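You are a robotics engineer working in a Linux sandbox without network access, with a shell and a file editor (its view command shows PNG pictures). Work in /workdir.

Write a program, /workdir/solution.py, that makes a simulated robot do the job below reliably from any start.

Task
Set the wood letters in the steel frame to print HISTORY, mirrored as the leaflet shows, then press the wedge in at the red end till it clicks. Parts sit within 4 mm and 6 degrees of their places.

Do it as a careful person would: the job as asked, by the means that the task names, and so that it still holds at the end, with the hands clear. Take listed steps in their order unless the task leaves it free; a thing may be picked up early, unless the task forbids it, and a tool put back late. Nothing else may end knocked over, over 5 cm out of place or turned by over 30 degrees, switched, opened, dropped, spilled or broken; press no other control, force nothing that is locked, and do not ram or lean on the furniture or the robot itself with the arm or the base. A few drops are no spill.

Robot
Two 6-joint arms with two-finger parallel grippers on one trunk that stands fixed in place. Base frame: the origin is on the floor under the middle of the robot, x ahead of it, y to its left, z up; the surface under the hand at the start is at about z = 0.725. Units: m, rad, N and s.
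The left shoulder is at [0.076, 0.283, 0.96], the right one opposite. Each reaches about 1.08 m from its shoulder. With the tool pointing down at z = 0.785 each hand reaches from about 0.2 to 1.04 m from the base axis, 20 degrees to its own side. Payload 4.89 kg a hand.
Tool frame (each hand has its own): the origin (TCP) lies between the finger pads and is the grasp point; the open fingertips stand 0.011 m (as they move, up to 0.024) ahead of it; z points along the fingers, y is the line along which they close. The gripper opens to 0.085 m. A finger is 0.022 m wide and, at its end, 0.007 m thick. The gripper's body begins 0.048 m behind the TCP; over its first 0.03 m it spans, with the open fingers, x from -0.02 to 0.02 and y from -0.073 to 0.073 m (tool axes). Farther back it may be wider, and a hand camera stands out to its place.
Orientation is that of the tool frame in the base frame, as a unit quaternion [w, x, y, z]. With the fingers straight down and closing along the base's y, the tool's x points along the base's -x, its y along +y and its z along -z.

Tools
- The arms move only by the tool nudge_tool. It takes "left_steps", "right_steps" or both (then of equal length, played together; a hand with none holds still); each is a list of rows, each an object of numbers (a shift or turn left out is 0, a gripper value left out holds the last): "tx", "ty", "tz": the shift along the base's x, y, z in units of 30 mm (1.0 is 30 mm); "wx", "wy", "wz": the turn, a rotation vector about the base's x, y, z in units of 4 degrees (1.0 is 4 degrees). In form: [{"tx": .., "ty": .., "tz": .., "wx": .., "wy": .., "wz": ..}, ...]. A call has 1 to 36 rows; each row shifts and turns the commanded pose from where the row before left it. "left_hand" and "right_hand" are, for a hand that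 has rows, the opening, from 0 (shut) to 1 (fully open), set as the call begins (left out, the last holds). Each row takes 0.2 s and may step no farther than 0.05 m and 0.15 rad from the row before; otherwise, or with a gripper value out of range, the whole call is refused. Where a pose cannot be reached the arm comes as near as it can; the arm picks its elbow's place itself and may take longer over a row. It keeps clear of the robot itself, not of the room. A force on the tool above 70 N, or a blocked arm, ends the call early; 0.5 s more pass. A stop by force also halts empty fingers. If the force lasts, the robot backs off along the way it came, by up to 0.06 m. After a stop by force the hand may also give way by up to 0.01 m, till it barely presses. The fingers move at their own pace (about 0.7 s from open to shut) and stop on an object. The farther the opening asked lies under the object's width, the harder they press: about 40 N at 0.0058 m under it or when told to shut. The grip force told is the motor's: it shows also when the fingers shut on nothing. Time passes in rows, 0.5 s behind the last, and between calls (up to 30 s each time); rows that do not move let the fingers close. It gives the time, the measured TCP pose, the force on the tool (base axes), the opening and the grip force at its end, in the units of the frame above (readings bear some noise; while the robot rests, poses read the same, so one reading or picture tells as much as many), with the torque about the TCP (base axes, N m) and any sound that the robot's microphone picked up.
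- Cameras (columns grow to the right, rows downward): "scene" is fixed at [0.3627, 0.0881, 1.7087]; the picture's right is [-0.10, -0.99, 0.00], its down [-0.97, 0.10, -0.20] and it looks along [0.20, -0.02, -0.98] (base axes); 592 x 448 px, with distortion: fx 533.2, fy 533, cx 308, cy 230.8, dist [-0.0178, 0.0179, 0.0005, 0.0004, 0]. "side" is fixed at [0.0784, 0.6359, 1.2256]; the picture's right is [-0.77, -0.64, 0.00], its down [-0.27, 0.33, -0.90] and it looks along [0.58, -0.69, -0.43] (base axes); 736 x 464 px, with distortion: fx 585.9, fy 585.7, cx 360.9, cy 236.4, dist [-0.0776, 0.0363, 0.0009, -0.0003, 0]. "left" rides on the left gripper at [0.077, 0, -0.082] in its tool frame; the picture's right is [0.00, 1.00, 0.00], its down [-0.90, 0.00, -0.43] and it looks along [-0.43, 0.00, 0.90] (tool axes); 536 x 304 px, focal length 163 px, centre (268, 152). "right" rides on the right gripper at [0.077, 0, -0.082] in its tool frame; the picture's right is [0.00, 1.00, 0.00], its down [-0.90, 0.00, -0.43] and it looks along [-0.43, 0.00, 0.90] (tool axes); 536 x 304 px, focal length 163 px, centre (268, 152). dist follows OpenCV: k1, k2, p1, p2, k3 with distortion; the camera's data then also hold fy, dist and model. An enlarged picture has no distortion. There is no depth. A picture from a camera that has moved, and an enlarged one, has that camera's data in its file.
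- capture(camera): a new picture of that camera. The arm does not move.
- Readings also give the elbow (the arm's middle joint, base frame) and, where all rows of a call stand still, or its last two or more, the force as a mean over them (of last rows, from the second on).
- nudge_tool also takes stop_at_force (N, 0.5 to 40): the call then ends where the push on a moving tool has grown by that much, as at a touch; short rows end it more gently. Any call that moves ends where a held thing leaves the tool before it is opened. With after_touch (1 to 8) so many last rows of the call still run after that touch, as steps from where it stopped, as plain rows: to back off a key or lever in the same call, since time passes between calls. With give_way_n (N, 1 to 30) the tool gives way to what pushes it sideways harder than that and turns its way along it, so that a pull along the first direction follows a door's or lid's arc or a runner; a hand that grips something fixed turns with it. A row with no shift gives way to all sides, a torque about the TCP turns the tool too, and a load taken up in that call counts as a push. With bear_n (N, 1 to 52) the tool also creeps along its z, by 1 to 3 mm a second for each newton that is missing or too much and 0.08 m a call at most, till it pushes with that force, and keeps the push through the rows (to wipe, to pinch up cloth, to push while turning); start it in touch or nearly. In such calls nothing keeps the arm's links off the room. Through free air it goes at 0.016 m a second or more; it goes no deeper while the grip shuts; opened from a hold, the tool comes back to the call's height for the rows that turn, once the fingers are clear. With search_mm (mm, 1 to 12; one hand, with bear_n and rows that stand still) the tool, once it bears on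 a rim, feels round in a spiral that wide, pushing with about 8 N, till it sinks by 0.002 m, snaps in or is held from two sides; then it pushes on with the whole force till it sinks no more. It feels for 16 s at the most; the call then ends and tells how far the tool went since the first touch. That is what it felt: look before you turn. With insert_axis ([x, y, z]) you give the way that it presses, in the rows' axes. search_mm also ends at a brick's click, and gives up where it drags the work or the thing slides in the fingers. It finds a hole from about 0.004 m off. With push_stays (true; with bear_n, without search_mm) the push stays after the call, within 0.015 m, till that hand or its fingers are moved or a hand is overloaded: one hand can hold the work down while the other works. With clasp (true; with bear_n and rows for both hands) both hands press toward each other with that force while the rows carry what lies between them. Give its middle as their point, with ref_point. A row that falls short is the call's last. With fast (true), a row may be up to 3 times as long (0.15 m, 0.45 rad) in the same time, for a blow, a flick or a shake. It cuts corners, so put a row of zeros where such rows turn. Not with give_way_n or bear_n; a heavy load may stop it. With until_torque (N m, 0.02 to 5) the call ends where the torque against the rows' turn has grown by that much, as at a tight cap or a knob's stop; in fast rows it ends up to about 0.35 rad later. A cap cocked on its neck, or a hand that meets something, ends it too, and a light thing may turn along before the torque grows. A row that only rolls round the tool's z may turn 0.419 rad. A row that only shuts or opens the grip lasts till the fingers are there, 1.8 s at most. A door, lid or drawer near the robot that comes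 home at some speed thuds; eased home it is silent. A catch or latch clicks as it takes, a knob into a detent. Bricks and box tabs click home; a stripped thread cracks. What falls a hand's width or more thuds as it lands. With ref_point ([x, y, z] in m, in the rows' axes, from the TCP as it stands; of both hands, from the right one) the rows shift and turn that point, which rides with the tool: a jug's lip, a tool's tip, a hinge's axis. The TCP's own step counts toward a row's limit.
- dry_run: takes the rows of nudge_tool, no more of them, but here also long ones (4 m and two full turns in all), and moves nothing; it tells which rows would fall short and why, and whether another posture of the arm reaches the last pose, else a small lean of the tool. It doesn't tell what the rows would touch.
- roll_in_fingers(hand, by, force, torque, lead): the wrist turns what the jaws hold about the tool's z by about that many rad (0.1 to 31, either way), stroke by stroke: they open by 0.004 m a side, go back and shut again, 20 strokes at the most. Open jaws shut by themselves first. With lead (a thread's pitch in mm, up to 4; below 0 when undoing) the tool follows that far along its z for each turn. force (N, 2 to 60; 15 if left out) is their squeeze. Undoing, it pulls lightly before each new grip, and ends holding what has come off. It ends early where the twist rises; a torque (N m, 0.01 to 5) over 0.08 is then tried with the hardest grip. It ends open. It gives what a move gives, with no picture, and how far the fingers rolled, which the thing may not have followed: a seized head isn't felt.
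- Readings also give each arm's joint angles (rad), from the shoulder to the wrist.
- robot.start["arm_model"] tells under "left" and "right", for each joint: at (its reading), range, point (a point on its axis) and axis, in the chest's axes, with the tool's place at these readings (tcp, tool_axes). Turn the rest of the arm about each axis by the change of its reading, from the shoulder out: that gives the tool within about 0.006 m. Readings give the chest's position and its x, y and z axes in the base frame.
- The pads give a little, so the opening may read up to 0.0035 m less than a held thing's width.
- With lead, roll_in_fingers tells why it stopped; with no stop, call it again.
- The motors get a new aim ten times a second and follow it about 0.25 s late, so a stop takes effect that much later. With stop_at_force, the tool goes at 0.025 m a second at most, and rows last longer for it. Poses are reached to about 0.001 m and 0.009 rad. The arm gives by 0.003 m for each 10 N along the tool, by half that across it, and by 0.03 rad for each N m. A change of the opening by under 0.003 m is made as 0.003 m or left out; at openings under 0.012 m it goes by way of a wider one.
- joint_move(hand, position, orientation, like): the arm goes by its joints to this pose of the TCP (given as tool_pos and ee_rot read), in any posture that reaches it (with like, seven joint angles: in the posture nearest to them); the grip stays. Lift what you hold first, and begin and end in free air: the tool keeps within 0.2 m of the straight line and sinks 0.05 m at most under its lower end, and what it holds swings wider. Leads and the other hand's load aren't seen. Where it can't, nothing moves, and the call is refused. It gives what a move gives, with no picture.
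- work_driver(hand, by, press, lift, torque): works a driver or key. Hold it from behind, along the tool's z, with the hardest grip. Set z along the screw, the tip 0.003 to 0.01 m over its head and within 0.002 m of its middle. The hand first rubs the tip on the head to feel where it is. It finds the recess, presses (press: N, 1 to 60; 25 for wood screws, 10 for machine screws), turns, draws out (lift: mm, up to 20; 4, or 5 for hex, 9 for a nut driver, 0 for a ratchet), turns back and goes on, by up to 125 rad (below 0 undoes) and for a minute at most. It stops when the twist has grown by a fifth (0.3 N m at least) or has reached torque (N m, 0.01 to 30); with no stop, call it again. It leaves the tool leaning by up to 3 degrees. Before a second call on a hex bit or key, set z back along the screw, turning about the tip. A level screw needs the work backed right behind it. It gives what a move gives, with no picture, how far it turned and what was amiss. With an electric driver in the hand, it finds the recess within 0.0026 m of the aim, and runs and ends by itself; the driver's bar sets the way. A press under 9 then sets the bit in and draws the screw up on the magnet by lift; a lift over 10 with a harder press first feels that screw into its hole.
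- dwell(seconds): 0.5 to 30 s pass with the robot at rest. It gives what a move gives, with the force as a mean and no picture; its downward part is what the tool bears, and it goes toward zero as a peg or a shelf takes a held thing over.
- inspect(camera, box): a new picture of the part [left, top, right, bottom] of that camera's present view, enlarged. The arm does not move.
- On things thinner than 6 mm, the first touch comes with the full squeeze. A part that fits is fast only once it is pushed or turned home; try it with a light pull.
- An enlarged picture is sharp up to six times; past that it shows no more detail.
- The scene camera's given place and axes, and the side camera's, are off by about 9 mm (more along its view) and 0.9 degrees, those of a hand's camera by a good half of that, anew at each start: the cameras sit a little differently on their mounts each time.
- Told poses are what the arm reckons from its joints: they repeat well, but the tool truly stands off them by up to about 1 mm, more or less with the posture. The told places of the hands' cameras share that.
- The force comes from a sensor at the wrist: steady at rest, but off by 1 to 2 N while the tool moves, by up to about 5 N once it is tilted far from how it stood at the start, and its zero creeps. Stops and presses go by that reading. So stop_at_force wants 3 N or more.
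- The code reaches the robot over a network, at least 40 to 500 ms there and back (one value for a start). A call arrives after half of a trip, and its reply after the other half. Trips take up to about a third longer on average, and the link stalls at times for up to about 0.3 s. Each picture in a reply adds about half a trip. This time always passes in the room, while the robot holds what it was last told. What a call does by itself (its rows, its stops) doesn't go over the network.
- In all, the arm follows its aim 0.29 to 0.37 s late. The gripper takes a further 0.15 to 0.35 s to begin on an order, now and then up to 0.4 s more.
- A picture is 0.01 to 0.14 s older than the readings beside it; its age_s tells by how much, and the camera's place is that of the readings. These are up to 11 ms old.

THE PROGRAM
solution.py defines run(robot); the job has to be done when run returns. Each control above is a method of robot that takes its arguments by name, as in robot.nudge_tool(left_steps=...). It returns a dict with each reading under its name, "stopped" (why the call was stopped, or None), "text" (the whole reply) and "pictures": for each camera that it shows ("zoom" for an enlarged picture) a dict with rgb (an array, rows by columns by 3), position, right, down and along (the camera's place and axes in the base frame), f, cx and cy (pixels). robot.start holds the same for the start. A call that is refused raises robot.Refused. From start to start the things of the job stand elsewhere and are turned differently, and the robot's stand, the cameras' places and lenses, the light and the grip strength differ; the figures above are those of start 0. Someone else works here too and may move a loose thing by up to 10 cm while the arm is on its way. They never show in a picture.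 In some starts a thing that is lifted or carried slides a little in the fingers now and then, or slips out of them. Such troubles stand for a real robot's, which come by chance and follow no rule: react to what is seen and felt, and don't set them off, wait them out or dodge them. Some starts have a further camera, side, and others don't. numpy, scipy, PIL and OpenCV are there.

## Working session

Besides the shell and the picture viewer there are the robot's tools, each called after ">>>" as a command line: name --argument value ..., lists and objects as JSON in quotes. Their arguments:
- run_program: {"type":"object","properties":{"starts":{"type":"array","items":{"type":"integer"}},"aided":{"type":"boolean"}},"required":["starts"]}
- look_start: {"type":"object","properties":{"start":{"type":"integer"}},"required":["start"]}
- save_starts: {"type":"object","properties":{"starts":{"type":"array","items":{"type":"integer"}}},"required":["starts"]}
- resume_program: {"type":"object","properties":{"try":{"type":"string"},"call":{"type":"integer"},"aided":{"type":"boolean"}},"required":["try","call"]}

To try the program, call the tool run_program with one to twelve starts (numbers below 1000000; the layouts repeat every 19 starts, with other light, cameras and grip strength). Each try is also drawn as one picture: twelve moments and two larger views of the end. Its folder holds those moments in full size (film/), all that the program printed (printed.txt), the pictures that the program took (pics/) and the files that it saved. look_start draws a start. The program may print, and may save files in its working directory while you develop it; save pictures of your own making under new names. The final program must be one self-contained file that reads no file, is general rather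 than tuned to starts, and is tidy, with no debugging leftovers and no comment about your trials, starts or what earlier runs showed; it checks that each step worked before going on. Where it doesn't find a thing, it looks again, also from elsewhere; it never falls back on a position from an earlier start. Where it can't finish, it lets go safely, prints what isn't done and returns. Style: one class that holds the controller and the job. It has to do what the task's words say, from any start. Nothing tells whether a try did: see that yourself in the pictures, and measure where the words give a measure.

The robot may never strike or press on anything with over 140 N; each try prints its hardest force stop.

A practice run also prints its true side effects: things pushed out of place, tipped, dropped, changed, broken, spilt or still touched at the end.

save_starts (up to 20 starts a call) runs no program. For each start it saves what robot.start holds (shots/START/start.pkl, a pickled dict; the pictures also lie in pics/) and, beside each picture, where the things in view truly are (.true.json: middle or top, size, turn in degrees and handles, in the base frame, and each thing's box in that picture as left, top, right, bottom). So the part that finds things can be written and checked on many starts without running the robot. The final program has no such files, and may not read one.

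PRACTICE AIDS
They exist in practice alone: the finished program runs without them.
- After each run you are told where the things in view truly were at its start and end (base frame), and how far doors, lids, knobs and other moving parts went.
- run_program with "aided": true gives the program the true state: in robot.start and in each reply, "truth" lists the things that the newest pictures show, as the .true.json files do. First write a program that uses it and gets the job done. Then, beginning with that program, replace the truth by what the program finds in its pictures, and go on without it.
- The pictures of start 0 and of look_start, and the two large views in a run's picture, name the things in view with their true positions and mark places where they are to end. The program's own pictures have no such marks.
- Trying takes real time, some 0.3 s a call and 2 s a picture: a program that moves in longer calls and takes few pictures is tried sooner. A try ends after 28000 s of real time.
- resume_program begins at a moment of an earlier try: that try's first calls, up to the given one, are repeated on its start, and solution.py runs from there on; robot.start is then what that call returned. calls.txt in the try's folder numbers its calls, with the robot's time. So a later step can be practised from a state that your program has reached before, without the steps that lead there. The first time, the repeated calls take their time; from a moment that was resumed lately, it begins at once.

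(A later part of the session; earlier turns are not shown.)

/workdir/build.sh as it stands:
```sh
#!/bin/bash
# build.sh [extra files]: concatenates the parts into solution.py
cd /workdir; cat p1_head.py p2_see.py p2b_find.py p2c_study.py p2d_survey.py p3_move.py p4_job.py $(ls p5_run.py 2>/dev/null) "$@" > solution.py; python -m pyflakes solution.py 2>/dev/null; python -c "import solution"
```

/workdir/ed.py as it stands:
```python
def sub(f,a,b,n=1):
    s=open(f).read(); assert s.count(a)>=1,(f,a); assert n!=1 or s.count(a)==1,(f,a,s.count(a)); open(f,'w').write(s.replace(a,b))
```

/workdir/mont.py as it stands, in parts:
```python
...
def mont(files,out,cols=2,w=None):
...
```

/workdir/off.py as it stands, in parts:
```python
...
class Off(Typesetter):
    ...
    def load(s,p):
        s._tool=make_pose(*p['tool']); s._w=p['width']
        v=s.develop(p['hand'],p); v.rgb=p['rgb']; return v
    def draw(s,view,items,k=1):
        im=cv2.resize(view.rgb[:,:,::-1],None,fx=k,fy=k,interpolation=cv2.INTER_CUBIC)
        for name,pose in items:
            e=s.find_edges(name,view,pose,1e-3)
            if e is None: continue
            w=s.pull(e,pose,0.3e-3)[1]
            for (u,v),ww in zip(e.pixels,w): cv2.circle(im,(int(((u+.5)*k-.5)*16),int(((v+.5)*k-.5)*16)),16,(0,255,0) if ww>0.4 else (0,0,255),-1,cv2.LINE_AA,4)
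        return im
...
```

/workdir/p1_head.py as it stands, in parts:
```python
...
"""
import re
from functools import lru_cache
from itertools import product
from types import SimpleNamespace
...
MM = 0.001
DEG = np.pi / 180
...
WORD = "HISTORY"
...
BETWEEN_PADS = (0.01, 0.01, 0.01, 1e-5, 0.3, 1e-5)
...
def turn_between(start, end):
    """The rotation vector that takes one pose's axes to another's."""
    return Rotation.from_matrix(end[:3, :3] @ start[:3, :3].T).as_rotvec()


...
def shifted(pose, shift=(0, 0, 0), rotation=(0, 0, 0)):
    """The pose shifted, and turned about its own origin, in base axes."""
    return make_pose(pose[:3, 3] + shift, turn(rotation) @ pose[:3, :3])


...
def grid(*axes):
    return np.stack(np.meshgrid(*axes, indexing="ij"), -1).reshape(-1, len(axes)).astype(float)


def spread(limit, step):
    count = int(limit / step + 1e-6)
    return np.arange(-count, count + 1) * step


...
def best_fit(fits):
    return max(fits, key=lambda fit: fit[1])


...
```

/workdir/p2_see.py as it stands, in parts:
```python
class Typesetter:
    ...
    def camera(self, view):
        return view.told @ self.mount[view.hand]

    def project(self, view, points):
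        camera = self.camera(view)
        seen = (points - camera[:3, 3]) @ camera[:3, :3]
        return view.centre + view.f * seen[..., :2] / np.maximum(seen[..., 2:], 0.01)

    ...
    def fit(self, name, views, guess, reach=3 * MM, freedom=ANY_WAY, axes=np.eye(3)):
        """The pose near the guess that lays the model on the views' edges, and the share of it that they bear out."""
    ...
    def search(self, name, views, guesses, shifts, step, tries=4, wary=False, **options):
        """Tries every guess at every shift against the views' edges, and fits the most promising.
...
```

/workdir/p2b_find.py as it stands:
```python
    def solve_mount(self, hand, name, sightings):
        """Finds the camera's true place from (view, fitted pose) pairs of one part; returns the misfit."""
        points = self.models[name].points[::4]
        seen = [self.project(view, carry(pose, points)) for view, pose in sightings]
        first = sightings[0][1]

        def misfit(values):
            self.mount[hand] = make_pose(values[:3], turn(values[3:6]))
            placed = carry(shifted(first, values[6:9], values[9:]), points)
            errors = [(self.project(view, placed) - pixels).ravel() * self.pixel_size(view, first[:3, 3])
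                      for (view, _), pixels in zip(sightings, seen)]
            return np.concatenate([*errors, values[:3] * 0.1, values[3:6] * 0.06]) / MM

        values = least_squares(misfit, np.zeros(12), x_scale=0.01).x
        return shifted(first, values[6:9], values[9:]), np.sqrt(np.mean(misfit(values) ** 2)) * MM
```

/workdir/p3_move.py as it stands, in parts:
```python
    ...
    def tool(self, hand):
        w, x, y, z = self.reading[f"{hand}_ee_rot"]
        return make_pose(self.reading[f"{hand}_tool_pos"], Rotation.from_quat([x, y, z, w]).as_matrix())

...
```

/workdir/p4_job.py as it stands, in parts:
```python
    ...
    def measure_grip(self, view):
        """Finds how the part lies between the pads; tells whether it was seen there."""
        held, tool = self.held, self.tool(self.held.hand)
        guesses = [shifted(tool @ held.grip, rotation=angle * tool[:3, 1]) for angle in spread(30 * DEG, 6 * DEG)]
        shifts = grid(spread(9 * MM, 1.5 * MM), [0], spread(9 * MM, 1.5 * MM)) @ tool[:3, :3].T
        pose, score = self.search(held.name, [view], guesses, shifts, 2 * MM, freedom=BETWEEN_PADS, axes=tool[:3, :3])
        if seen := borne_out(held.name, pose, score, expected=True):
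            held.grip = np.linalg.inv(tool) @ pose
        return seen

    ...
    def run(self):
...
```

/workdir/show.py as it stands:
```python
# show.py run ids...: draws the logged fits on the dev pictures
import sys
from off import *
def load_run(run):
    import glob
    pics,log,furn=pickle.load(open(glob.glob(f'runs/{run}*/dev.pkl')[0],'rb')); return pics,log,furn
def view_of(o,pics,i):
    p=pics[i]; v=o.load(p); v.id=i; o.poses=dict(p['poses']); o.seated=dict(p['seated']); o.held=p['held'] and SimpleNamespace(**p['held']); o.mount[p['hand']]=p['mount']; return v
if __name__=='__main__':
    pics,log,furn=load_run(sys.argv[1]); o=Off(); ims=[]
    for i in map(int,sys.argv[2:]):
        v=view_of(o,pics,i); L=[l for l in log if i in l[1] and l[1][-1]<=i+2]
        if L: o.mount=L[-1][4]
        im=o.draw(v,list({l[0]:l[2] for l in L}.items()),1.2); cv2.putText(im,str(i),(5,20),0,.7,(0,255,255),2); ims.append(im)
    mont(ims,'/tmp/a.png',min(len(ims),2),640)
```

View /tmp/a.png

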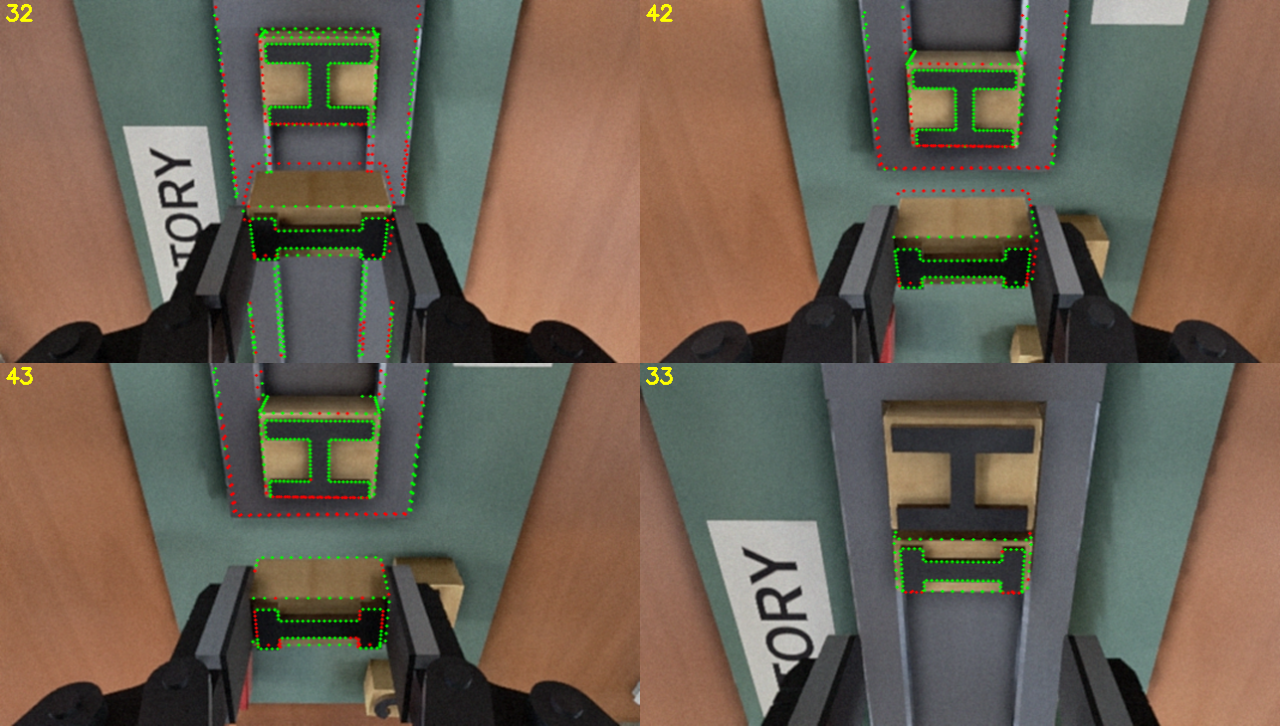

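```bash
cd /workdir && cat > m1.py <<'EOF'
import sys,glob
from show import *
from multiprocessing import Pool
def work(run):
    pics,log,furn=pickle.load(open(run+'/dev.pkl','rb')); o=Off(); out=[]
    for i,p in enumerate(pics):
        if not p['held']: continue
        name=p['held']['name']
        if not any(l[0]==name and l[1]==[i] for l in log): continue
        v=view_of(o,pics,i); tool=o.tool(p['hand']); prior=tool@o.held.grip
        kw=dict(freedom=BETWEEN_PADS, axes=tool[:3,:3])
        guesses=[shifted(prior,rotation=a*tool[:3,1]) for a in spread(30*DEG,6*DEG)]
        shifts=grid(spread(9*MM,1.5*MM),[0],spread(9*MM,1.5*MM))@tool[:3,:3].T
        A=o.search(name,[v],guesses,shifts,2*MM,**kw)
        B=o.fit(name,[v],prior,2*MM,**kw)
        best=best_fit([A,B]); ray=best[0][:3,3]-o.camera(v)[:3,3]; ray/=np.linalg.norm(ray)
        t=time.time()
        C=best_fit([best]+[o.fit(name,[v],shifted(best[0],d*ray,a*tool[:3,1]),1.5*MM,**kw) for d in spread(4*MM,2*MM) for a in spread(3*DEG,3*DEG)])
        def d(r):
            g=np.linalg.inv(tool)@r[0]; s=(g[:3,3]-o.held.grip[:3,3])*1000; a=turn_between(o.held.grip,g)[1]/DEG
            return f"{r[1]:.2f} {s[0]:5.1f} {s[2]:5.1f} {a:5.1f}"
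        out.append(f"{run[5:]:12} {name:5} v{i:<3} | {d(A)} | {d(B)} | {d(C)} {time.time()-t:.1f}s")
    return out
if __name__=='__main__':
    runs=sorted(sum([glob.glob(f'runs/{k}_start*') for k in sys.argv[1:]],[]))
    with Pool(4) as P:
        rows=sum(P.map(work,runs),[])
    for r in sorted(rows,key=lambda r:r.split()[1]): print(r)
EOF
nproc; python m1.py 017 027 028 2>&1 | tail -100
```

```text
2
017_start59  H     v36  | 0.76  -0.2   0.6   1.1 | 0.76  -0.2   0.7   1.1 | 0.76  -0.2   0.6   1.1 0.4s
017_start68  H     v25  | 0.71  -0.9  -0.7   1.0 | 0.71  -0.9  -0.8   1.0 | 0.71  -0.9  -0.8   1.0 0.4s
017_start74  H     v29  | 0.62  -0.1  -0.5   1.5 | 0.62  -0.1  -0.5   1.5 | 0.62  -0.1  -0.5   1.5 0.4s
017_start75  H     v25  | 0.79   0.5  -0.1   1.0 | 0.79   0.5  -0.1   1.0 | 0.79   0.5  -0.1   1.0 0.4s
027_start25  H     v37  | 0.75  -0.7   1.6   0.7 | 0.75  -0.7   1.6   0.7 | 0.75  -0.7   1.6   0.7 0.4s
027_start28  H     v29  | 0.67  -0.8   0.5   0.1 | 0.67  -0.8   0.5   0.1 | 0.67  -0.8   0.5   0.1 0.5s
027_start29  H     v29  | 0.69  -0.0   1.9   0.9 | 0.69  -0.1   1.9   0.9 | 0.69  -0.0   1.9   0.9 0.4s
027_start31  H     v29  | 0.66  -0.1   2.0   0.3 | 0.66  -0.1   2.0   0.3 | 0.66  -0.1   2.0   0.3 0.5s
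028_start33  H     v29  | 0.54  -0.7   1.0   0.9 | 0.54  -0.7   1.0   0.9 | 0.55  -0.7   0.9   0.7 0.4s
028_start34  H     v29  | 0.69  -1.1   0.8  -0.3 | 0.69  -1.1   0.7  -0.3 | 0.69  -1.1   0.7  -0.3 0.4s
028_start35  H     v29  | 0.70  -0.7   1.1   0.5 | 0.70  -0.7   1.1   0.5 | 0.70  -0.7   1.1   0.5 0.3s
028_start39  H     v29  | 0.72  -0.1   1.5   0.4 | 0.72  -0.1   1.5   0.4 | 0.72  -0.1   1.5   0.4 0.3s
017_start59  I     v39  | 0.72   0.3  -0.8   2.4 | 0.72   0.3  -0.8   2.4 | 0.72   0.3  -0.8   2.4 0.4s
017_start68  I     v28  | 0.70  -1.2   0.2   0.0 | 0.70  -1.2   0.2   0.0 | 0.70  -1.2   0.2   0.0 0.4s
017_start75  I     v28  | 0.70  -0.7  -0.3   0.5 | 0.70  -0.7  -0.3   0.5 | 0.70  -0.7  -0.3   0.5 0.4s
027_start25  I     v40  | 0.70   1.7   2.4   1.6 | 0.39   1.0   2.4  11.5 | 0.70   1.7   2.5   1.6 0.4s
027_start28  I     v32  | 0.59   3.4  -4.0   5.5 | 0.59   3.3  -3.9   5.4 | 0.59   3.4  -4.0   5.5 0.4s
027_start29  I     v32  | 0.57  -0.3   0.1   0.9 | 0.57  -0.3   0.1   1.0 | 0.57  -0.3   0.1   0.9 0.3s
027_start31  I     v32  | 0.62   0.0   0.3   0.9 | 0.62   0.0   0.3   0.9 | 0.62  -0.0   0.3   0.9 0.4s
028_start33  I     v32  | 0.58  -1.4   3.8   1.7 | 0.58  -1.4   3.8   1.8 | 0.59  -1.5   3.9   1.8 0.4s
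028_start34  I     v32  | 0.70  -1.2   0.8   0.3 | 0.70  -1.2   0.8   0.4 | 0.70  -1.2   0.8   0.4 0.2s
028_start35  I     v32  | 0.78  -1.7   1.7   1.7 | 0.77  -1.7   1.7   1.7 | 0.78  -1.7   1.7   1.7 0.3s
028_start39  I     v32  | 0.55   3.9  -2.0   6.1 | 0.52   1.0   1.0   3.6 | 0.55   3.9  -2.1   6.1 0.2s
028_start39  I     v42  | 0.57   3.3  -4.1   6.0 | 0.57   3.3  -4.1   6.0 | 0.57   3.3  -4.1   6.1 0.2s
028_start39  I     v43  | 0.56  -4.9   4.6  -4.1 | 0.51   0.3  -0.2  -0.1 | 0.58  -5.2   4.9  -4.3 0.2s
017_start59  O     v48  | 0.80   0.2   0.3   1.0 | 0.80   0.2   0.4   0.9 | 0.80   0.2   0.3   1.0 0.4s
017_start68  O     v37  | 0.77  -0.6  -0.1   0.6 | 0.77  -0.6  -0.1   0.7 | 0.77  -0.6  -0.1   0.6 0.4s
017_start75  O     v45  | 0.72  -1.4   0.3   0.3 | 0.72  -1.4   0.3   0.3 | 0.72  -1.4   0.3   0.3 0.5s
027_start25  O     v49  | 0.72  -0.3  -0.6   0.7 | 0.72  -0.3  -0.6   0.7 | 0.72  -0.4  -0.6   0.7 0.5s
027_start28  O     v44  | 0.68  -0.6   1.0   1.2 | 0.68  -0.6   1.0   1.2 | 0.68  -0.6   1.0   1.2 0.5s
027_start29  O     v45  | 0.66   0.7   0.4   1.1 | 0.66   0.7   0.4   1.1 | 0.67   0.6   0.4   1.1 0.4s
027_start31  O     v41  | 0.74  -0.1  -0.1   0.6 | 0.74  -0.1  -0.1   0.6 | 0.74  -0.2  -0.1   0.6 0.6s
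028_start33  O     v41  | 0.65   0.0  -0.4   0.4 | 0.65   0.1  -0.5   0.4 | 0.65   0.0  -0.4   0.4 0.6s
028_start34  O     v41  | 0.74   0.3  -0.7   2.2 | 0.74   0.3  -0.8   2.2 | 0.74   0.3  -0.7   2.2 0.3s
028_start35  O     v49  | 0.71   0.8   0.1   1.3 | 0.71   0.9   0.1   1.4 | 0.71   0.9   0.1   1.4 0.4s
028_start39  O     v52  | 0.70  -1.0   0.6   1.0 | 0.70  -1.0   0.6   1.0 | 0.70  -1.0   0.6   1.0 0.2s
017_start59  R     v51  | 0.71  -0.6   0.3   0.7 | 0.71  -0.6   0.3   0.7 | 0.71  -0.6   0.3   0.7 0.5s
017_start68  R     v40  | 0.77  -1.3   1.9   1.1 | 0.77  -1.2   1.8   1.1 | 0.77  -1.3   1.9   1.1 0.4s
017_start75  R     v48  | 0.77   0.0   0.4   1.5 | 0.77   0.0   0.4   1.5 | 0.77   0.0   0.4   1.5 0.4s
027_start25  R     v52  | 0.80   0.5  -0.1   0.9 | 0.80   0.5  -0.1   0.9 | 0.80   0.5  -0.1   0.9 0.4s
027_start28  R     v47  | 0.68   0.0  -0.5   2.0 | 0.68   0.0  -0.5   2.0 | 0.68  -0.0  -0.5   2.0 0.4s
027_start29  R     v48  | 0.62  -0.6  -1.5   1.7 | 0.62  -0.6  -1.5   1.7 | 0.62  -0.6  -1.4   1.7 0.4s
027_start31  R     v44  | 0.72  -0.6  -0.0   0.9 | 0.72  -0.6  -0.0   0.9 | 0.72  -0.6  -0.0   0.9 0.5s
028_start33  R     v44  | 0.56  -1.4   0.3   1.3 | 0.56  -1.4   0.3   1.3 | 0.56  -1.4   0.3   1.3 0.4s
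028_start34  R     v44  | 0.63  -1.3   3.2   1.4 | 0.63  -1.3   3.2   1.4 | 0.63  -1.3   3.2   1.4 0.3s
028_start35  R     v52  | 0.70  -0.2   1.1   0.4 | 0.70  -0.2   1.1   0.4 | 0.70  -0.2   1.1   0.4 0.3s
028_start39  R     v55  | 0.67  -1.1  -0.2   1.3 | 0.67  -1.1  -0.2   1.3 | 0.67  -1.1  -0.2   1.3 0.2s
017_start59  S     v42  | 0.78  -0.9   0.1   1.3 | 0.78  -0.9   0.1   1.3 | 0.78  -0.9   0.1   1.3 0.4s
017_start68  S     v31  | 0.63  -1.2   1.4   0.7 | 0.63  -1.1   1.3   0.7 | 0.63  -1.2   1.4   0.7 0.4s
017_start75  S     v31  | 0.69  -0.5  -0.2   1.3 | 0.69  -0.5  -0.2   1.3 | 0.69  -0.5  -0.2   1.3 0.4s
027_start25  S     v43  | 0.75  -1.5   4.2   2.1 | 0.75  -1.5   4.2   2.1 | 0.75  -1.5   4.2   2.1 0.4s
027_start28  S     v35  | 0.73  -0.8   1.7  -0.0 | 0.73  -0.8   1.7   0.0 | 0.73  -0.9   1.7  -0.0 0.4s
027_start29  S     v35  | 0.73  -2.5   0.3   0.8 | 0.73  -2.5   0.3   0.7 | 0.73  -2.6   0.3   0.7 0.4s
027_start31  S     v35  | 0.75  -1.9   1.3   0.1 | 0.75  -1.9   1.3   0.1 | 0.75  -1.9   1.3   0.1 0.4s
028_start33  S     v35  | 0.66  -1.0   3.6   1.9 | 0.66  -1.0   3.6   1.9 | 0.66  -1.0   3.6   1.9 0.4s
028_start34  S     v35  | 0.76  -0.6   1.7   0.0 | 0.76  -0.6   1.7   0.0 | 0.76  -0.6   1.7   0.0 0.2s
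028_start35  S     v35  | 0.76  -0.7   1.3   0.8 | 0.76  -0.6   1.3   0.8 | 0.77  -0.6   1.3   0.8 0.2s
028_start39  S     v46  | 0.69  -1.3   2.1   2.2 | 0.69  -1.3   2.2   2.2 | 0.69  -1.3   2.2   2.2 0.2s
017_start59  T     v45  | 0.79  -0.6   0.6   1.1 | 0.79  -0.6   0.6   1.1 | 0.79  -0.6   0.6   1.1 0.5s
017_start68  T     v34  | 0.79   0.0   0.2   0.6 | 0.79   0.0   0.2   0.6 | 0.79   0.0   0.2   0.6 0.4s
017_start75  T     v42  | 0.77  -1.4   0.4  -0.2 | 0.77  -1.4   0.4  -0.0 | 0.77  -1.4   0.4  -0.0 0.5s
027_start25  T     v46  | 0.76   0.2  -0.4   1.1 | 0.76   0.2  -0.4   1.1 | 0.76   0.2  -0.3   1.1 0.4s
027_start28  T     v38  | 0.67  -1.0  -0.1   1.1 | 0.67  -1.0  -0.1   1.1 | 0.67  -1.1   0.0   1.1 0.4s
027_start29  T     v42  | 0.62   0.9  -1.1   2.3 | 0.62   0.9  -1.1   2.3 | 0.62   0.8  -0.9   2.2 0.4s
027_start31  T     v38  | 0.73  -0.3  -0.4  -0.1 | 0.73  -0.3  -0.4  -0.1 | 0.73  -0.3  -0.3  -0.1 0.4s
028_start33  T     v38  | 0.67  -0.4  -0.8  -0.1 | 0.67  -0.4  -0.8  -0.1 | 0.67  -0.4  -0.8  -0.1 0.4s
028_start34  T     v38  | 0.77  -1.7   2.2   1.4 | 0.77  -1.7   2.1   1.4 | 0.77  -1.7   2.2   1.4 0.3s
028_start35  T     v38  | 0.70  -1.0   2.2   1.0 | 0.70  -1.0   2.3   1.0 | 0.70  -1.0   2.2   1.0 0.3s
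028_start39  T     v49  | 0.68  -1.3   1.5   0.3 | 0.68  -1.3   1.5   0.3 | 0.68  -1.3   1.5   0.3 0.2s
017_start59  Y     v54  | 0.79   0.6  -0.7   0.7 | 0.79   0.6  -0.7   0.7 | 0.79   0.6  -0.7   0.7 0.4s
017_start68  Y     v43  | 0.71  -0.5   1.6   0.2 | 0.71  -0.5   1.6   0.3 | 0.71  -0.5   1.6   0.2 0.4s
017_start75  Y     v51  | 0.73   1.3  -0.3   1.9 | 0.73   1.3  -0.3   2.0 | 0.73   1.3  -0.3   1.9 0.4s
027_start25  Y     v55  | 0.77  -0.1   0.8   1.3 | 0.77  -0.1   0.8   1.3 | 0.77  -0.1   0.8   1.3 0.6s
027_start28  Y     v50  | 0.76   0.2   4.1  -1.2 | 0.76   0.3   4.0  -1.1 | 0.76   0.2   4.1  -1.2 0.3s
027_start29  Y     v51  | 0.71  -0.2  -1.3   0.3 | 0.71  -0.2  -1.3   0.4 | 0.72  -0.2  -1.3   0.4 0.6s
027_start31  Y     v47  | 0.77   0.3   0.3   0.9 | 0.77   0.3   0.3   0.9 | 0.77   0.3   0.3   0.9 0.4s
028_start33  Y     v47  | 0.67  -0.2  -0.3   1.2 | 0.67  -0.2  -0.3   1.2 | 0.67  -0.2  -0.3   1.2 0.2s
028_start34  Y     v47  | 0.79  -0.6   0.2   1.2 | 0.79  -0.6   0.2   1.3 | 0.79  -0.6   0.2   1.3 0.3s
028_start35  Y     v55  | 0.78   0.9  -0.5   0.8 | 0.78   0.9  -0.4   0.8 | 0.78   0.9  -0.5   0.8 0.2s
028_start39  Y     v58  | 0.66   0.0   4.5  -0.7 | 0.66   0.1   4.5  -0.6 | 0.66   0.0   4.5  -0.7 0.2s
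017_start59  wedge v60  | 0.72   0.0   1.3   0.9 | 0.72   0.1   1.2   0.9 | 0.72   0.1   1.2   0.9 0.5s
017_start68  wedge v49  | 0.71  -0.4  -0.4  -0.5 | 0.71  -0.4  -0.4  -0.5 | 0.71   0.2  -1.2  -0.3 0.3s
017_start75  wedge v71  | 0.65  -0.3   1.2   0.7 | 0.63  -0.3   1.2   0.6 | 0.65  -0.3   1.2   0.6 0.2s
027_start25  wedge v61  | 0.59   0.2   0.4  -0.0 | 0.58   0.1   0.5   0.0 | 0.59  -0.0   0.7   0.0 0.4s
027_start28  wedge v56  | 0.75  -1.3   1.5   0.4 | 0.74  -1.1   1.2   0.5 | 0.75  -1.0   1.1   0.4 0.4s
027_start29  wedge v57  | 0.69  -2.1   2.0   1.1 | 0.68  -2.1   1.9   1.1 | 0.69  -2.0   1.8   1.1 0.3s
027_start31  wedge v53  | 0.75  -1.3   1.1   1.8 | 0.74  -1.4   1.2   1.9 | 0.76  -1.3   1.1   1.8 0.3s
028_start33  wedge v53  | 0.72  -1.4   4.5   1.5 | 0.72  -1.3   4.4   1.6 | 0.73  -1.4   4.5   1.6 0.3s
028_start34  wedge v53  | 0.68  -1.0   0.7   0.2 | 0.68  -0.9   0.6   0.2 | 0.69  -0.9   0.6   0.2 0.2s
028_start35  wedge v61  | 0.72  -0.4  -0.0   1.2 | 0.72  -0.3  -0.2   1.2 | 0.73  -0.4  -0.1   1.2 0.1s
028_start39  wedge v64  | 0.74  -1.4   2.1   1.9 | 0.74  -1.3   2.1   1.9 | 0.74  -1.3   2.0   1.9 0.2s
```

```bash
cd /workdir && cat > m2.py <<'EOF'
from show import *
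ims=[]
for run,i in (('028_start39',42),('028_start39',32),('028_start35',32)):
    pics,log,furn=load_run(run); o=Off(); v=view_of(o,pics,i); tool=o.tool(pics[i]['hand']); prior=tool@o.held.grip
    fit=[l for l in log if l[0]=='I' and l[1]==[i]][0][2]
    k=4; c=o.project(v,fit[:3,3])*k
    for items in ([],[('I',prior)],[('I',fit)]):
        im=o.draw(v,items,k); x,y=int(c[0]),int(c[1]); im=im[max(y-190,0):y+210,x-300:x+300]
        if not items: im=np.clip((im/255.)**0.55*255,0,255).astype(np.uint8)
        ims.append(im)
    print(v.rgb.shape)
mont(ims,'/tmp/a.png',3,600)
EOF
python m2.py
```

```text
(304, 536, 3)
(304, 536, 3)
(304, 536, 3)
```

View /tmp/a.png

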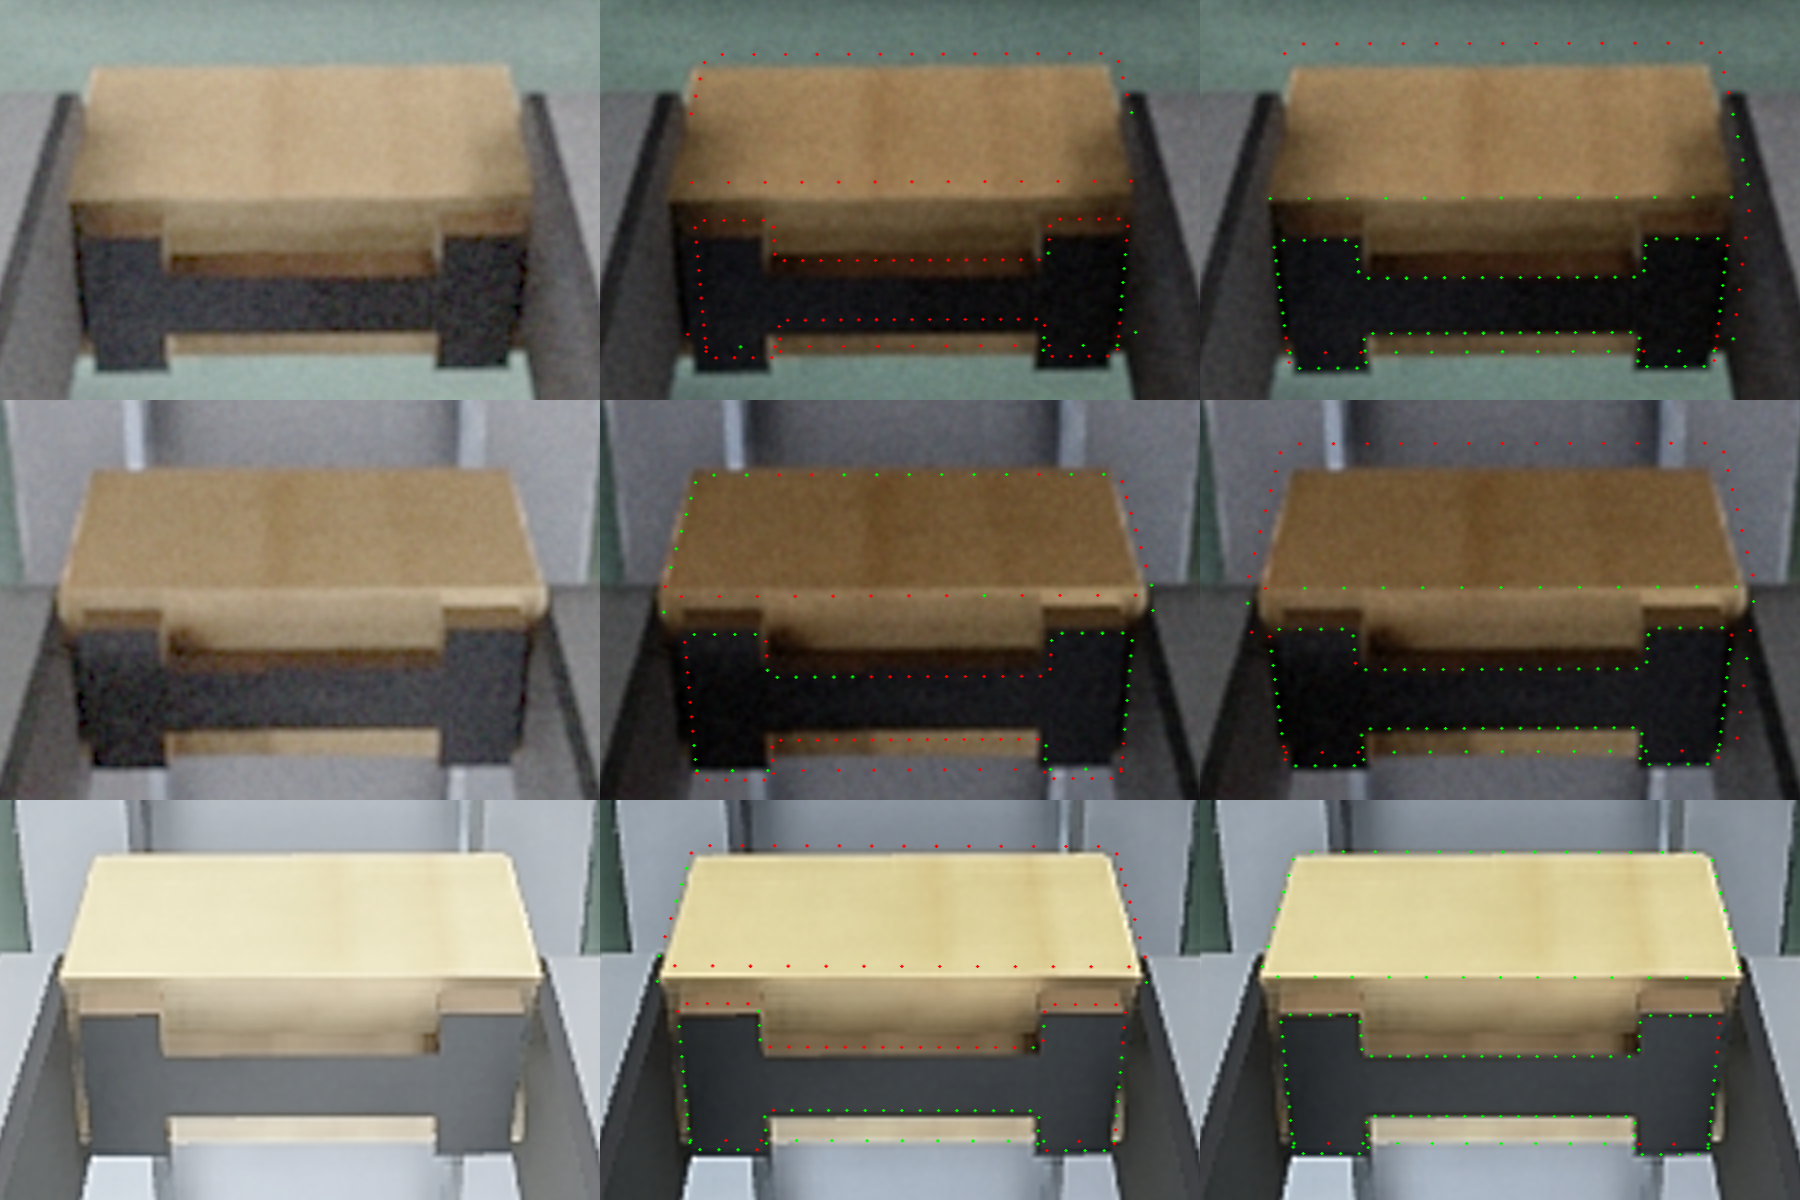

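```bash
cd /workdir && cat > m1.py <<'EOF'
import sys,glob,copy
from show import *
from multiprocessing import Pool
def work(run):
    pics,log,furn=pickle.load(open(run+'/dev.pkl','rb')); o=Off(); out=[]
    for i,p in enumerate(pics):
        if not p['held']: continue
        name=p['held']['name']
        if not any(l[0]==name and l[1]==[i] for l in log): continue
        v=view_of(o,pics,i); tool=o.tool(p['hand']); prior=tool@o.held.grip
        kw=dict(freedom=BETWEEN_PADS, axes=tool[:3,:3])
        guesses=[shifted(prior,rotation=a*tool[:3,1]) for a in spread(30*DEG,6*DEG)]
        shifts=grid(spread(9*MM,1.5*MM),[0],spread(9*MM,1.5*MM))@tool[:3,:3].T
        A=o.search(name,[v],guesses,shifts,2*MM,**kw)
        w=copy.copy(v); w.fingers=[(q,h+(0,3*MM,0)) for q,h in v.fingers]
        B=o.search(name,[w],guesses,shifts,2*MM,**kw)
        C=o.search(name,[w],guesses,shifts,2*MM,tries=8,**kw)
        def d(r):
            g=np.linalg.inv(tool)@r[0]; s=(g[:3,3]-o.held.grip[:3,3])*1000; a=turn_between(o.held.grip,g)[1]/DEG
            return f"{r[1]:.2f} {s[0]:5.1f} {s[2]:5.1f} {a:5.1f}"
        out.append(f"{run[5:]:12} {name:5} v{i:<3} | {d(A)} | {d(B)} | {d(C)}")
    return out
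if __name__=='__main__':
    runs=sorted(sum([glob.glob(f'runs/{k}_start*') for k in sys.argv[1:]],[]))
    with Pool(2) as P:
        rows=sum(P.map(work,runs),[])
    for r in sorted(rows,key=lambda r:r.split()[1]):
        f=r.replace('|','').split()
        if f[1]=='I' or abs(float(f[5])-float(f[9]))>0.8 or float(f[7])<0.55: print(r)
EOF
python m1.py 017 018 022 023 027 028 2>&1 | tail -100
```

```text
028_start33  H     v29  | 0.54  -0.7   1.0   0.9 | 0.54  -0.5   0.5   0.5 | 0.54  -0.5   0.5   0.5
017_start59  I     v39  | 0.72   0.3  -0.8   2.4 | 0.76   0.1  -0.6   2.3 | 0.76   0.1  -0.5   2.4
017_start68  I     v28  | 0.70  -1.2   0.2   0.0 | 0.68  -1.3   0.4   0.2 | 0.68  -1.3   0.4   0.2
017_start75  I     v28  | 0.70  -0.7  -0.3   0.5 | 0.70  -1.6   0.9   0.7 | 0.70  -1.6   0.9   0.6
018_start42  I     v42  | 0.74   0.3  -0.4   1.5 | 0.73   0.1  -0.1   1.5 | 0.74  -0.1   0.1   1.6
018_start42  I     v48  | 0.72   0.1  -0.4   1.6 | 0.73  -0.1  -0.1   1.5 | 0.73  -0.1  -0.1   1.5
018_start46  I     v31  | 0.75  -2.0   0.7   2.1 | 0.73  -2.4   1.1   2.0 | 0.73  -2.3   1.1   2.1
018_start51  I     v77  | 0.63  -0.6  -0.9   1.5 | 0.64  -2.1   0.8   1.5 | 0.64  -2.1   0.9   1.6
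018_start93  I     v48  | 0.64  -0.3  -0.7   0.5 | 0.73  -0.4  -0.5   0.5 | 0.73  -0.5  -0.5   0.5
022_start41  I     v43  | 0.65  -1.8   0.2   2.1 | 0.68  -1.9   0.3   2.2 | 0.68  -1.9   0.3   2.2
022_start41  I     v44  | 0.57   5.0  -5.4   3.5 | 0.62   3.6  -3.6   3.5 | 0.62   0.3  -0.6  -0.3
022_start41  I     v51  | 0.63  -2.1   0.7   1.9 | 0.69  -1.9   0.6   2.1 | 0.69  -2.0   0.6   2.0
022_start41  I     v52  | 0.60   0.2   0.1  -0.2 | 0.64  -0.0   0.4  -0.0 | 0.64  -0.0   0.4  -0.0
022_start41  I     v53  | 0.61  -0.1  -0.2  -0.3 | 0.62   0.1  -0.5  -0.2 | 0.62   0.1  -0.5  -0.2
022_start45  I     v41  | 0.70  -1.5   2.2   0.5 | 0.67  -1.6   2.3   0.5 | 0.67  -1.6   2.3   0.5
022_start45  I     v42  | 0.65   0.7   0.2  -0.4 | 0.65   0.7   0.0  -0.6 | 0.65   0.7   0.0  -0.7
022_start45  I     v52  | 0.64  -0.3   2.1  -1.1 | 0.65  -0.2   2.0  -1.2 | 0.65  -0.2   2.0  -1.3
023_start20  I     v33  | 0.58  -0.1   0.3   0.2 | 0.66  -0.9   1.7   0.9 | 0.66  -1.0   1.7   0.9
023_start20  I     v89  | 0.57   3.7  -0.8   6.5 | 0.68  -2.1   5.6   2.8 | 0.68  -2.1   5.6   2.8
023_start20  I     v90  | 0.56   1.0   0.3  -0.3 | 0.67  -5.5   7.5  -4.3 | 0.67  -5.6   7.6  -4.2
023_start20  I     v91  | 0.51   0.2   2.1   0.5 | 0.65  -6.3   9.7  -3.1 | 0.65  -6.3   9.8  -3.1
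023_start20  I     v92  | 0.53   0.5  -0.5   0.8 | 0.69  -6.2   7.1  -3.4 | 0.69  -6.2   7.1  -3.4
023_start20  I     v93  | 0.52  -0.1   0.4  -0.4 | 0.68  -6.6   7.9  -4.2 | 0.68  -6.6   7.9  -4.2
023_start20  I     v94  | 0.52  -1.0   3.2   0.9 | 0.65  -6.2   9.1  -3.2 | 0.65  -6.2   9.1  -3.2
023_start20  I     v101 | 0.56   2.0  -0.9   4.8 | 0.66  -0.9   2.1   2.7 | 0.66  -0.9   2.1   2.7
023_start24  I     v32  | 0.61  -1.0   0.2   0.7 | 0.68  -1.6   1.0   0.8 | 0.69  -1.9   1.4   1.0
023_start24  I     v56  | 0.55  -2.0   1.3   0.4 | 0.60  -2.2   1.5   0.2 | 0.60  -2.2   1.5   0.2
027_start25  I     v40  | 0.70   1.7   2.4   1.6 | 0.69   1.8   2.4   1.5 | 0.69   1.8   2.4   1.5
027_start28  I     v32  | 0.59   3.4  -4.0   5.5 | 0.73  -1.6   1.1   1.9 | 0.73  -1.6   1.1   1.9
027_start29  I     v32  | 0.57  -0.3   0.1   0.9 | 0.65  -1.4   1.4   1.0 | 0.65  -1.4   1.5   0.9
027_start31  I     v32  | 0.62   0.0   0.3   0.9 | 0.66  -0.6   1.0   1.1 | 0.66  -0.6   1.0   1.1
028_start33  I     v32  | 0.58  -1.4   3.8   1.7 | 0.65  -2.7   5.4   2.1 | 0.65  -2.7   5.4   2.1
028_start34  I     v32  | 0.70  -1.2   0.8   0.3 | 0.68  -1.6   1.3   0.5 | 0.68  -1.6   1.3   0.6
028_start35  I     v32  | 0.78  -1.7   1.7   1.7 | 0.78  -1.8   1.8   1.6 | 0.79  -1.9   1.8   1.6
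028_start39  I     v32  | 0.55   3.9  -2.0   6.1 | 0.60  -1.3   3.4   1.4 | 0.64  -1.5   3.7   1.4
028_start39  I     v42  | 0.57   3.3  -4.1   6.0 | 0.70  -2.7   1.9   2.8 | 0.70  -2.7   1.9   2.8
028_start39  I     v43  | 0.56  -4.9   4.6  -4.1 | 0.63  -6.3   6.3  -4.1 | 0.63  -6.3   6.3  -4.2
023_start20  T     v70  | 0.61  -1.6   1.3  -0.5 | 0.65  -2.4   2.5  -0.0 | 0.65  -2.4   2.5  -0.0
023_start20  T     v136 | 0.61  -0.1   0.5   2.6 | 0.68  -0.7   1.4   2.9 | 0.68  -0.7   1.4   2.8
027_start29  T     v42  | 0.62   0.9  -1.1   2.3 | 0.66  -0.6   0.5   1.1 | 0.66  -0.6   0.5   1.1
022_start45  Y     v68  | 0.62  -0.1  -0.3   0.1 | 0.61  -1.0   0.6  -0.7 | 0.61  -1.0   0.6  -0.7
017_start59  wedge v60  | 0.72   0.0   1.3   0.9 | 0.65   0.7   0.2   0.6 | 0.65   1.1  -0.4   0.5
017_start75  wedge v71  | 0.65  -0.3   1.2   0.7 | 0.66   1.1  -0.9   1.2 | 0.66   1.1  -0.9   1.2
018_start51  wedge v113 | 0.56  -0.1  -0.4   0.5 | 0.51  -9.7  -5.1 -49.2 | 0.51  -9.7  -5.1 -49.2
```

```bash
cd /workdir && python - <<'EOF'
from ed import sub
f='p4_job.py'
sub(f,'''        guesses = [shifted(tool @ held.grip, rotation=angle * tool[:3, 1]) for angle in spread(30 * DEG, 6 * DEG)]
''','''        if held.name in WORD:
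            # The ink's ends merge with the dark pads, so edges next to the pads are left out.
            view = copy(view)
            view.fingers = [(pose, half + 3 * MM * Y) for pose, half in view.fingers]
        guesses = [shifted(tool @ held.grip, rotation=angle * tool[:3, 1]) for angle in spread(30 * DEG, 6 * DEG)]
''')
sub(f,'''        pose, score = self.search(held.name, [view], guesses, shifts, 2 * MM, freedom=BETWEEN_PADS, axes=tool[:3, :3])
''','''        pose, score = self.search(held.name, [view], guesses, shifts, 2 * MM, tries=8,
                                  freedom=BETWEEN_PADS, axes=tool[:3, :3])
''')
sub('p1_head.py','import re\n','import re\nfrom copy import copy\n')
EOF
./build.sh dev.py
awk '/^PICK wedge/,0' runs/027_start29/log.txt | cut -c1-170 | head -60
```

```text
PICK wedge right merit 4.1 opening 54 width 40 
  #176 t=380 r x10 {'right_hand': 0.635} -> [537.8, -245.9, 814.3] F[-0.3, 0.8, -0.7] w54.4 
    fit wedge v[56] 0.66 [ 536.9 -243.   741.2] yaw 104.3 up [ 0.017 -0.012  1.   ]
    fit wedge v[25, 26, 27, 56] 0.70 [ 536.8 -242.6  742.1] yaw 104.0 up [0.005 0.002 1.   ]
  #178 t=384 r x11 {'stop_at_force': 8} -> [537.7, -245.8, 766.0] F[-0.6, 0.5, -0.7] w54.4 
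  #179 t=386 r x1 {'right_hand': 0.0} -> [537.5, -245.9, 766.0] F[-0.7, 0.6, -1.0] w40.0 
  #180 t=388 r x4 {} -> [537.2, -245.8, 815.1] F[-0.5, 0.5, -1.1] w40.0 
  #181 t=393 r x21 {} -> [552.1, 96.3, 815.3] F[-0.2, 0.0, -1.2] w40.0 
    search(0.1s) wedge v[57] 0.69 [552.   95.5 789.5] yaw -91.3 up [ 0.017 -0.     1.   ]
    grip change [-2.1  0.1  2. ] [-0.   1.1  0. ]
    fit frame v[57] 0.57 [549.9  -8.5 732.5] yaw -91.1 up [-0.001 -0.002  1.   ]
    search(0.0s) Y v[57] 0.76 [550.9  64.2 744.1] yaw -90.2 up [-0.078 -0.082  0.994]
    seat Y True [-3.  -0.4 -2.7] [-4.7  4.4  1.1]
  #183 t=395 r x1 {} -> [552.8, 88.1, 805.1] F[-0.4, 0.2, -1.0] w40.0 
  #184 t=397 r x8 {'stop_at_force': 7} -> [552.5, 88.5, 774.1] F[-2.0, 0.5, 0.7] w40.0 
  #185 t=398 r x2 {'stop_at_force': 8} -> [552.5, 88.9, 774.1] F[-2.3, -0.7, 0.2] w40.0 
  #186 t=400 r x1 {'right_hand': 0.553} -> [553.9, 89.5, 773.9] F[-0.1, 0.2, -0.2] w46.8 
  #187 t=401 r x3 {} -> [553.4, 89.3, 814.6] F[-0.7, 0.6, -1.6] w46.8 
    search(0.0s) wedge v[58] 0.45 [551.9  94.8 747.3] yaw -91.3 up [-0.001 -0.002  1.   ]
    seat wedge False [-6.  -0.1  0.5] [ 0.   0.  -0.1]
Trying again: wedge is not seen in its place.
  #189 t=405 r x11 {'right_hand': 1.0} -> [550.0, -8.6, 815.1] F[0.1, 1.1, -0.8] w85.2 
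  #191 t=410 r x19 {'right_hand': 1.0} -> [549.9, -8.2, 815.0] F[-0.6, 1.0, -0.3] w85.2 
    search(0.6s) frame v[59, 60] 0.68 [549.7  -8.1 732.5] yaw -91.2 up [-0.001  0.001  1.   ]
  #193 t=416 r x19 {'right_hand': 1.0} -> [547.9, -76.7, 826.2] F[-0.2, 0.4, -0.8] w85.2 
    fit frame v[61] 0.60 [549.7  -8.1 732.5] yaw -91.2 up [-0.001  0.001  1.   ]
    search(0.1s) H v[61] 0.73 [ 548.7 -100.2  744.1] yaw -90.9 up [-0.003  0.002  1.   ]
    seat H True [ 0.8  0.8 -2.5] [0.1 0.1 0.2]
    search(0.0s) I v[61] 0.70 [550.8 -75.  742.2] yaw -91.2 up [0.    0.033 0.999]
    seat I True [ 0.   2.4 -4.5] [ 1.9 -0.1 -0. ]
    search(0.0s) S v[61] 0.73 [549.  -53.9 745.1] yaw -90.2 up [-0.003 -0.015  1.   ]
    seat S True [-0.2  0.2 -1.6] [-0.9  0.1  0.9]
  #195 t=417 r x2 {'right_hand': 1.0} -> [549.3, 2.1, 826.4] F[-0.2, 0.3, -0.9] w85.2 
    fit frame v[62] 0.69 [549.6  -8.1 732.5] yaw -91.1 up [-0.001  0.001  1.   ]
    search(0.1s) T v[62] 0.71 [550.8 -29.3 743.9] yaw -90.8 up [-0.016  0.012  1.   ]
    seat T True [ 0.1  1.6 -2.8] [0.7 0.9 0.4]
    search(0.0s) O v[62] 0.78 [550.3   0.9 745.2] yaw -90.7 up [-0.004 -0.002  1.   ]
    seat O True [ 0.3  0.5 -1.6] [-0.1  0.1  0.5]
    search(0.0s) R v[62] 0.80 [550.8  33.  745.2] yaw -90.8 up [ 0.001 -0.008  1.   ]
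    seat R True [-0.2  0.4 -1.6] [-0.5 -0.1  0.4]
  #197 t=419 r x2 {'right_hand': 1.0} -> [550.7, 63.5, 826.5] F[-0.7, 0.2, -0.6] w85.2 
    fit frame v[63] 0.68 [549.5  -8.4 732.5] yaw -91.1 up [-0.001  0.001  1.   ]
    search(0.1s) Y v[63] 0.75 [552.4  62.7 744.1] yaw -91.2 up [-0.027 -0.005  1.   ]
    seat Y True [-1.3  1.5 -2.8] [-0.3  1.5 -0.1]
IDENTIFY ['wedge'] [552.  89. 748.]
  #199 t=423 r x15 {} -> [399.2, -480.6, 948.5] F[-0.1, 0.2, 0.0] w85.2 
  #200 t=427 l x15 {'left_hand': 1.0} -> [552.0, 87.3, 829.1] F[0.6, 0.7, 0.0] w85.2 
  #202 t=431 l x15 {'left_hand': 1.0} -> [552.1, 87.2, 829.3] F[-0.2, 0.5, 0.2] w85.2 
  #204 t=436 l x15 {'left_hand': 1.0} -> [552.1, 87.2, 829.2] F[-0.4, 0.7, -0.1] w85.2 
    search(1.3s) wedge v[64, 65, 66] 0.70 [551.5  88.6 747. ] yaw 88.1 up [0.009 0.002 1.   ]
    search(2.2s) wedge v[64, 65, 66] 0.50 [551.7  87.4 748.2] yaw 90.0 up [ 0.969  0.009 -0.246]
  #206 t=444 l x20 {} -> [400.3, 479.9, 951.3] F[0.8, -0.6, 0.3] w85.2 
  #207 t=447 r x12 {'right_hand': 1.0} -> [547.5, -77.3, 827.3] F[-0.9, 0.7, -0.2] w85.2 
    fit frame v[67] 0.66 [549.7  -8.4 732.5] yaw -91.1 up [-0.001  0.001  1.   ]
    search(0.0s) H v[67] 0.74 [ 548.8 -100.   743.9] yaw -90.9 up [-0.002  0.003  1.   ]
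    seat H True [ 0.3  0.8 -2.7] [0.2 0.1 0.2]
    search(0.0s) I v[67] 0.71 [550.7 -74.6 742.4] yaw -91.1 up [-0.009  0.031  0.999]
    seat I True [-0.1  2.2 -4.2] [ 1.8  0.4 -0. ]
    search(0.0s) S v[67] 0.74 [549.2 -53.6 744.8] yaw -90.2 up [-0.007 -0.011  1.   ]
    seat S True [-0.2  0.4 -1.9] [-0.7  0.3  0.9]
```

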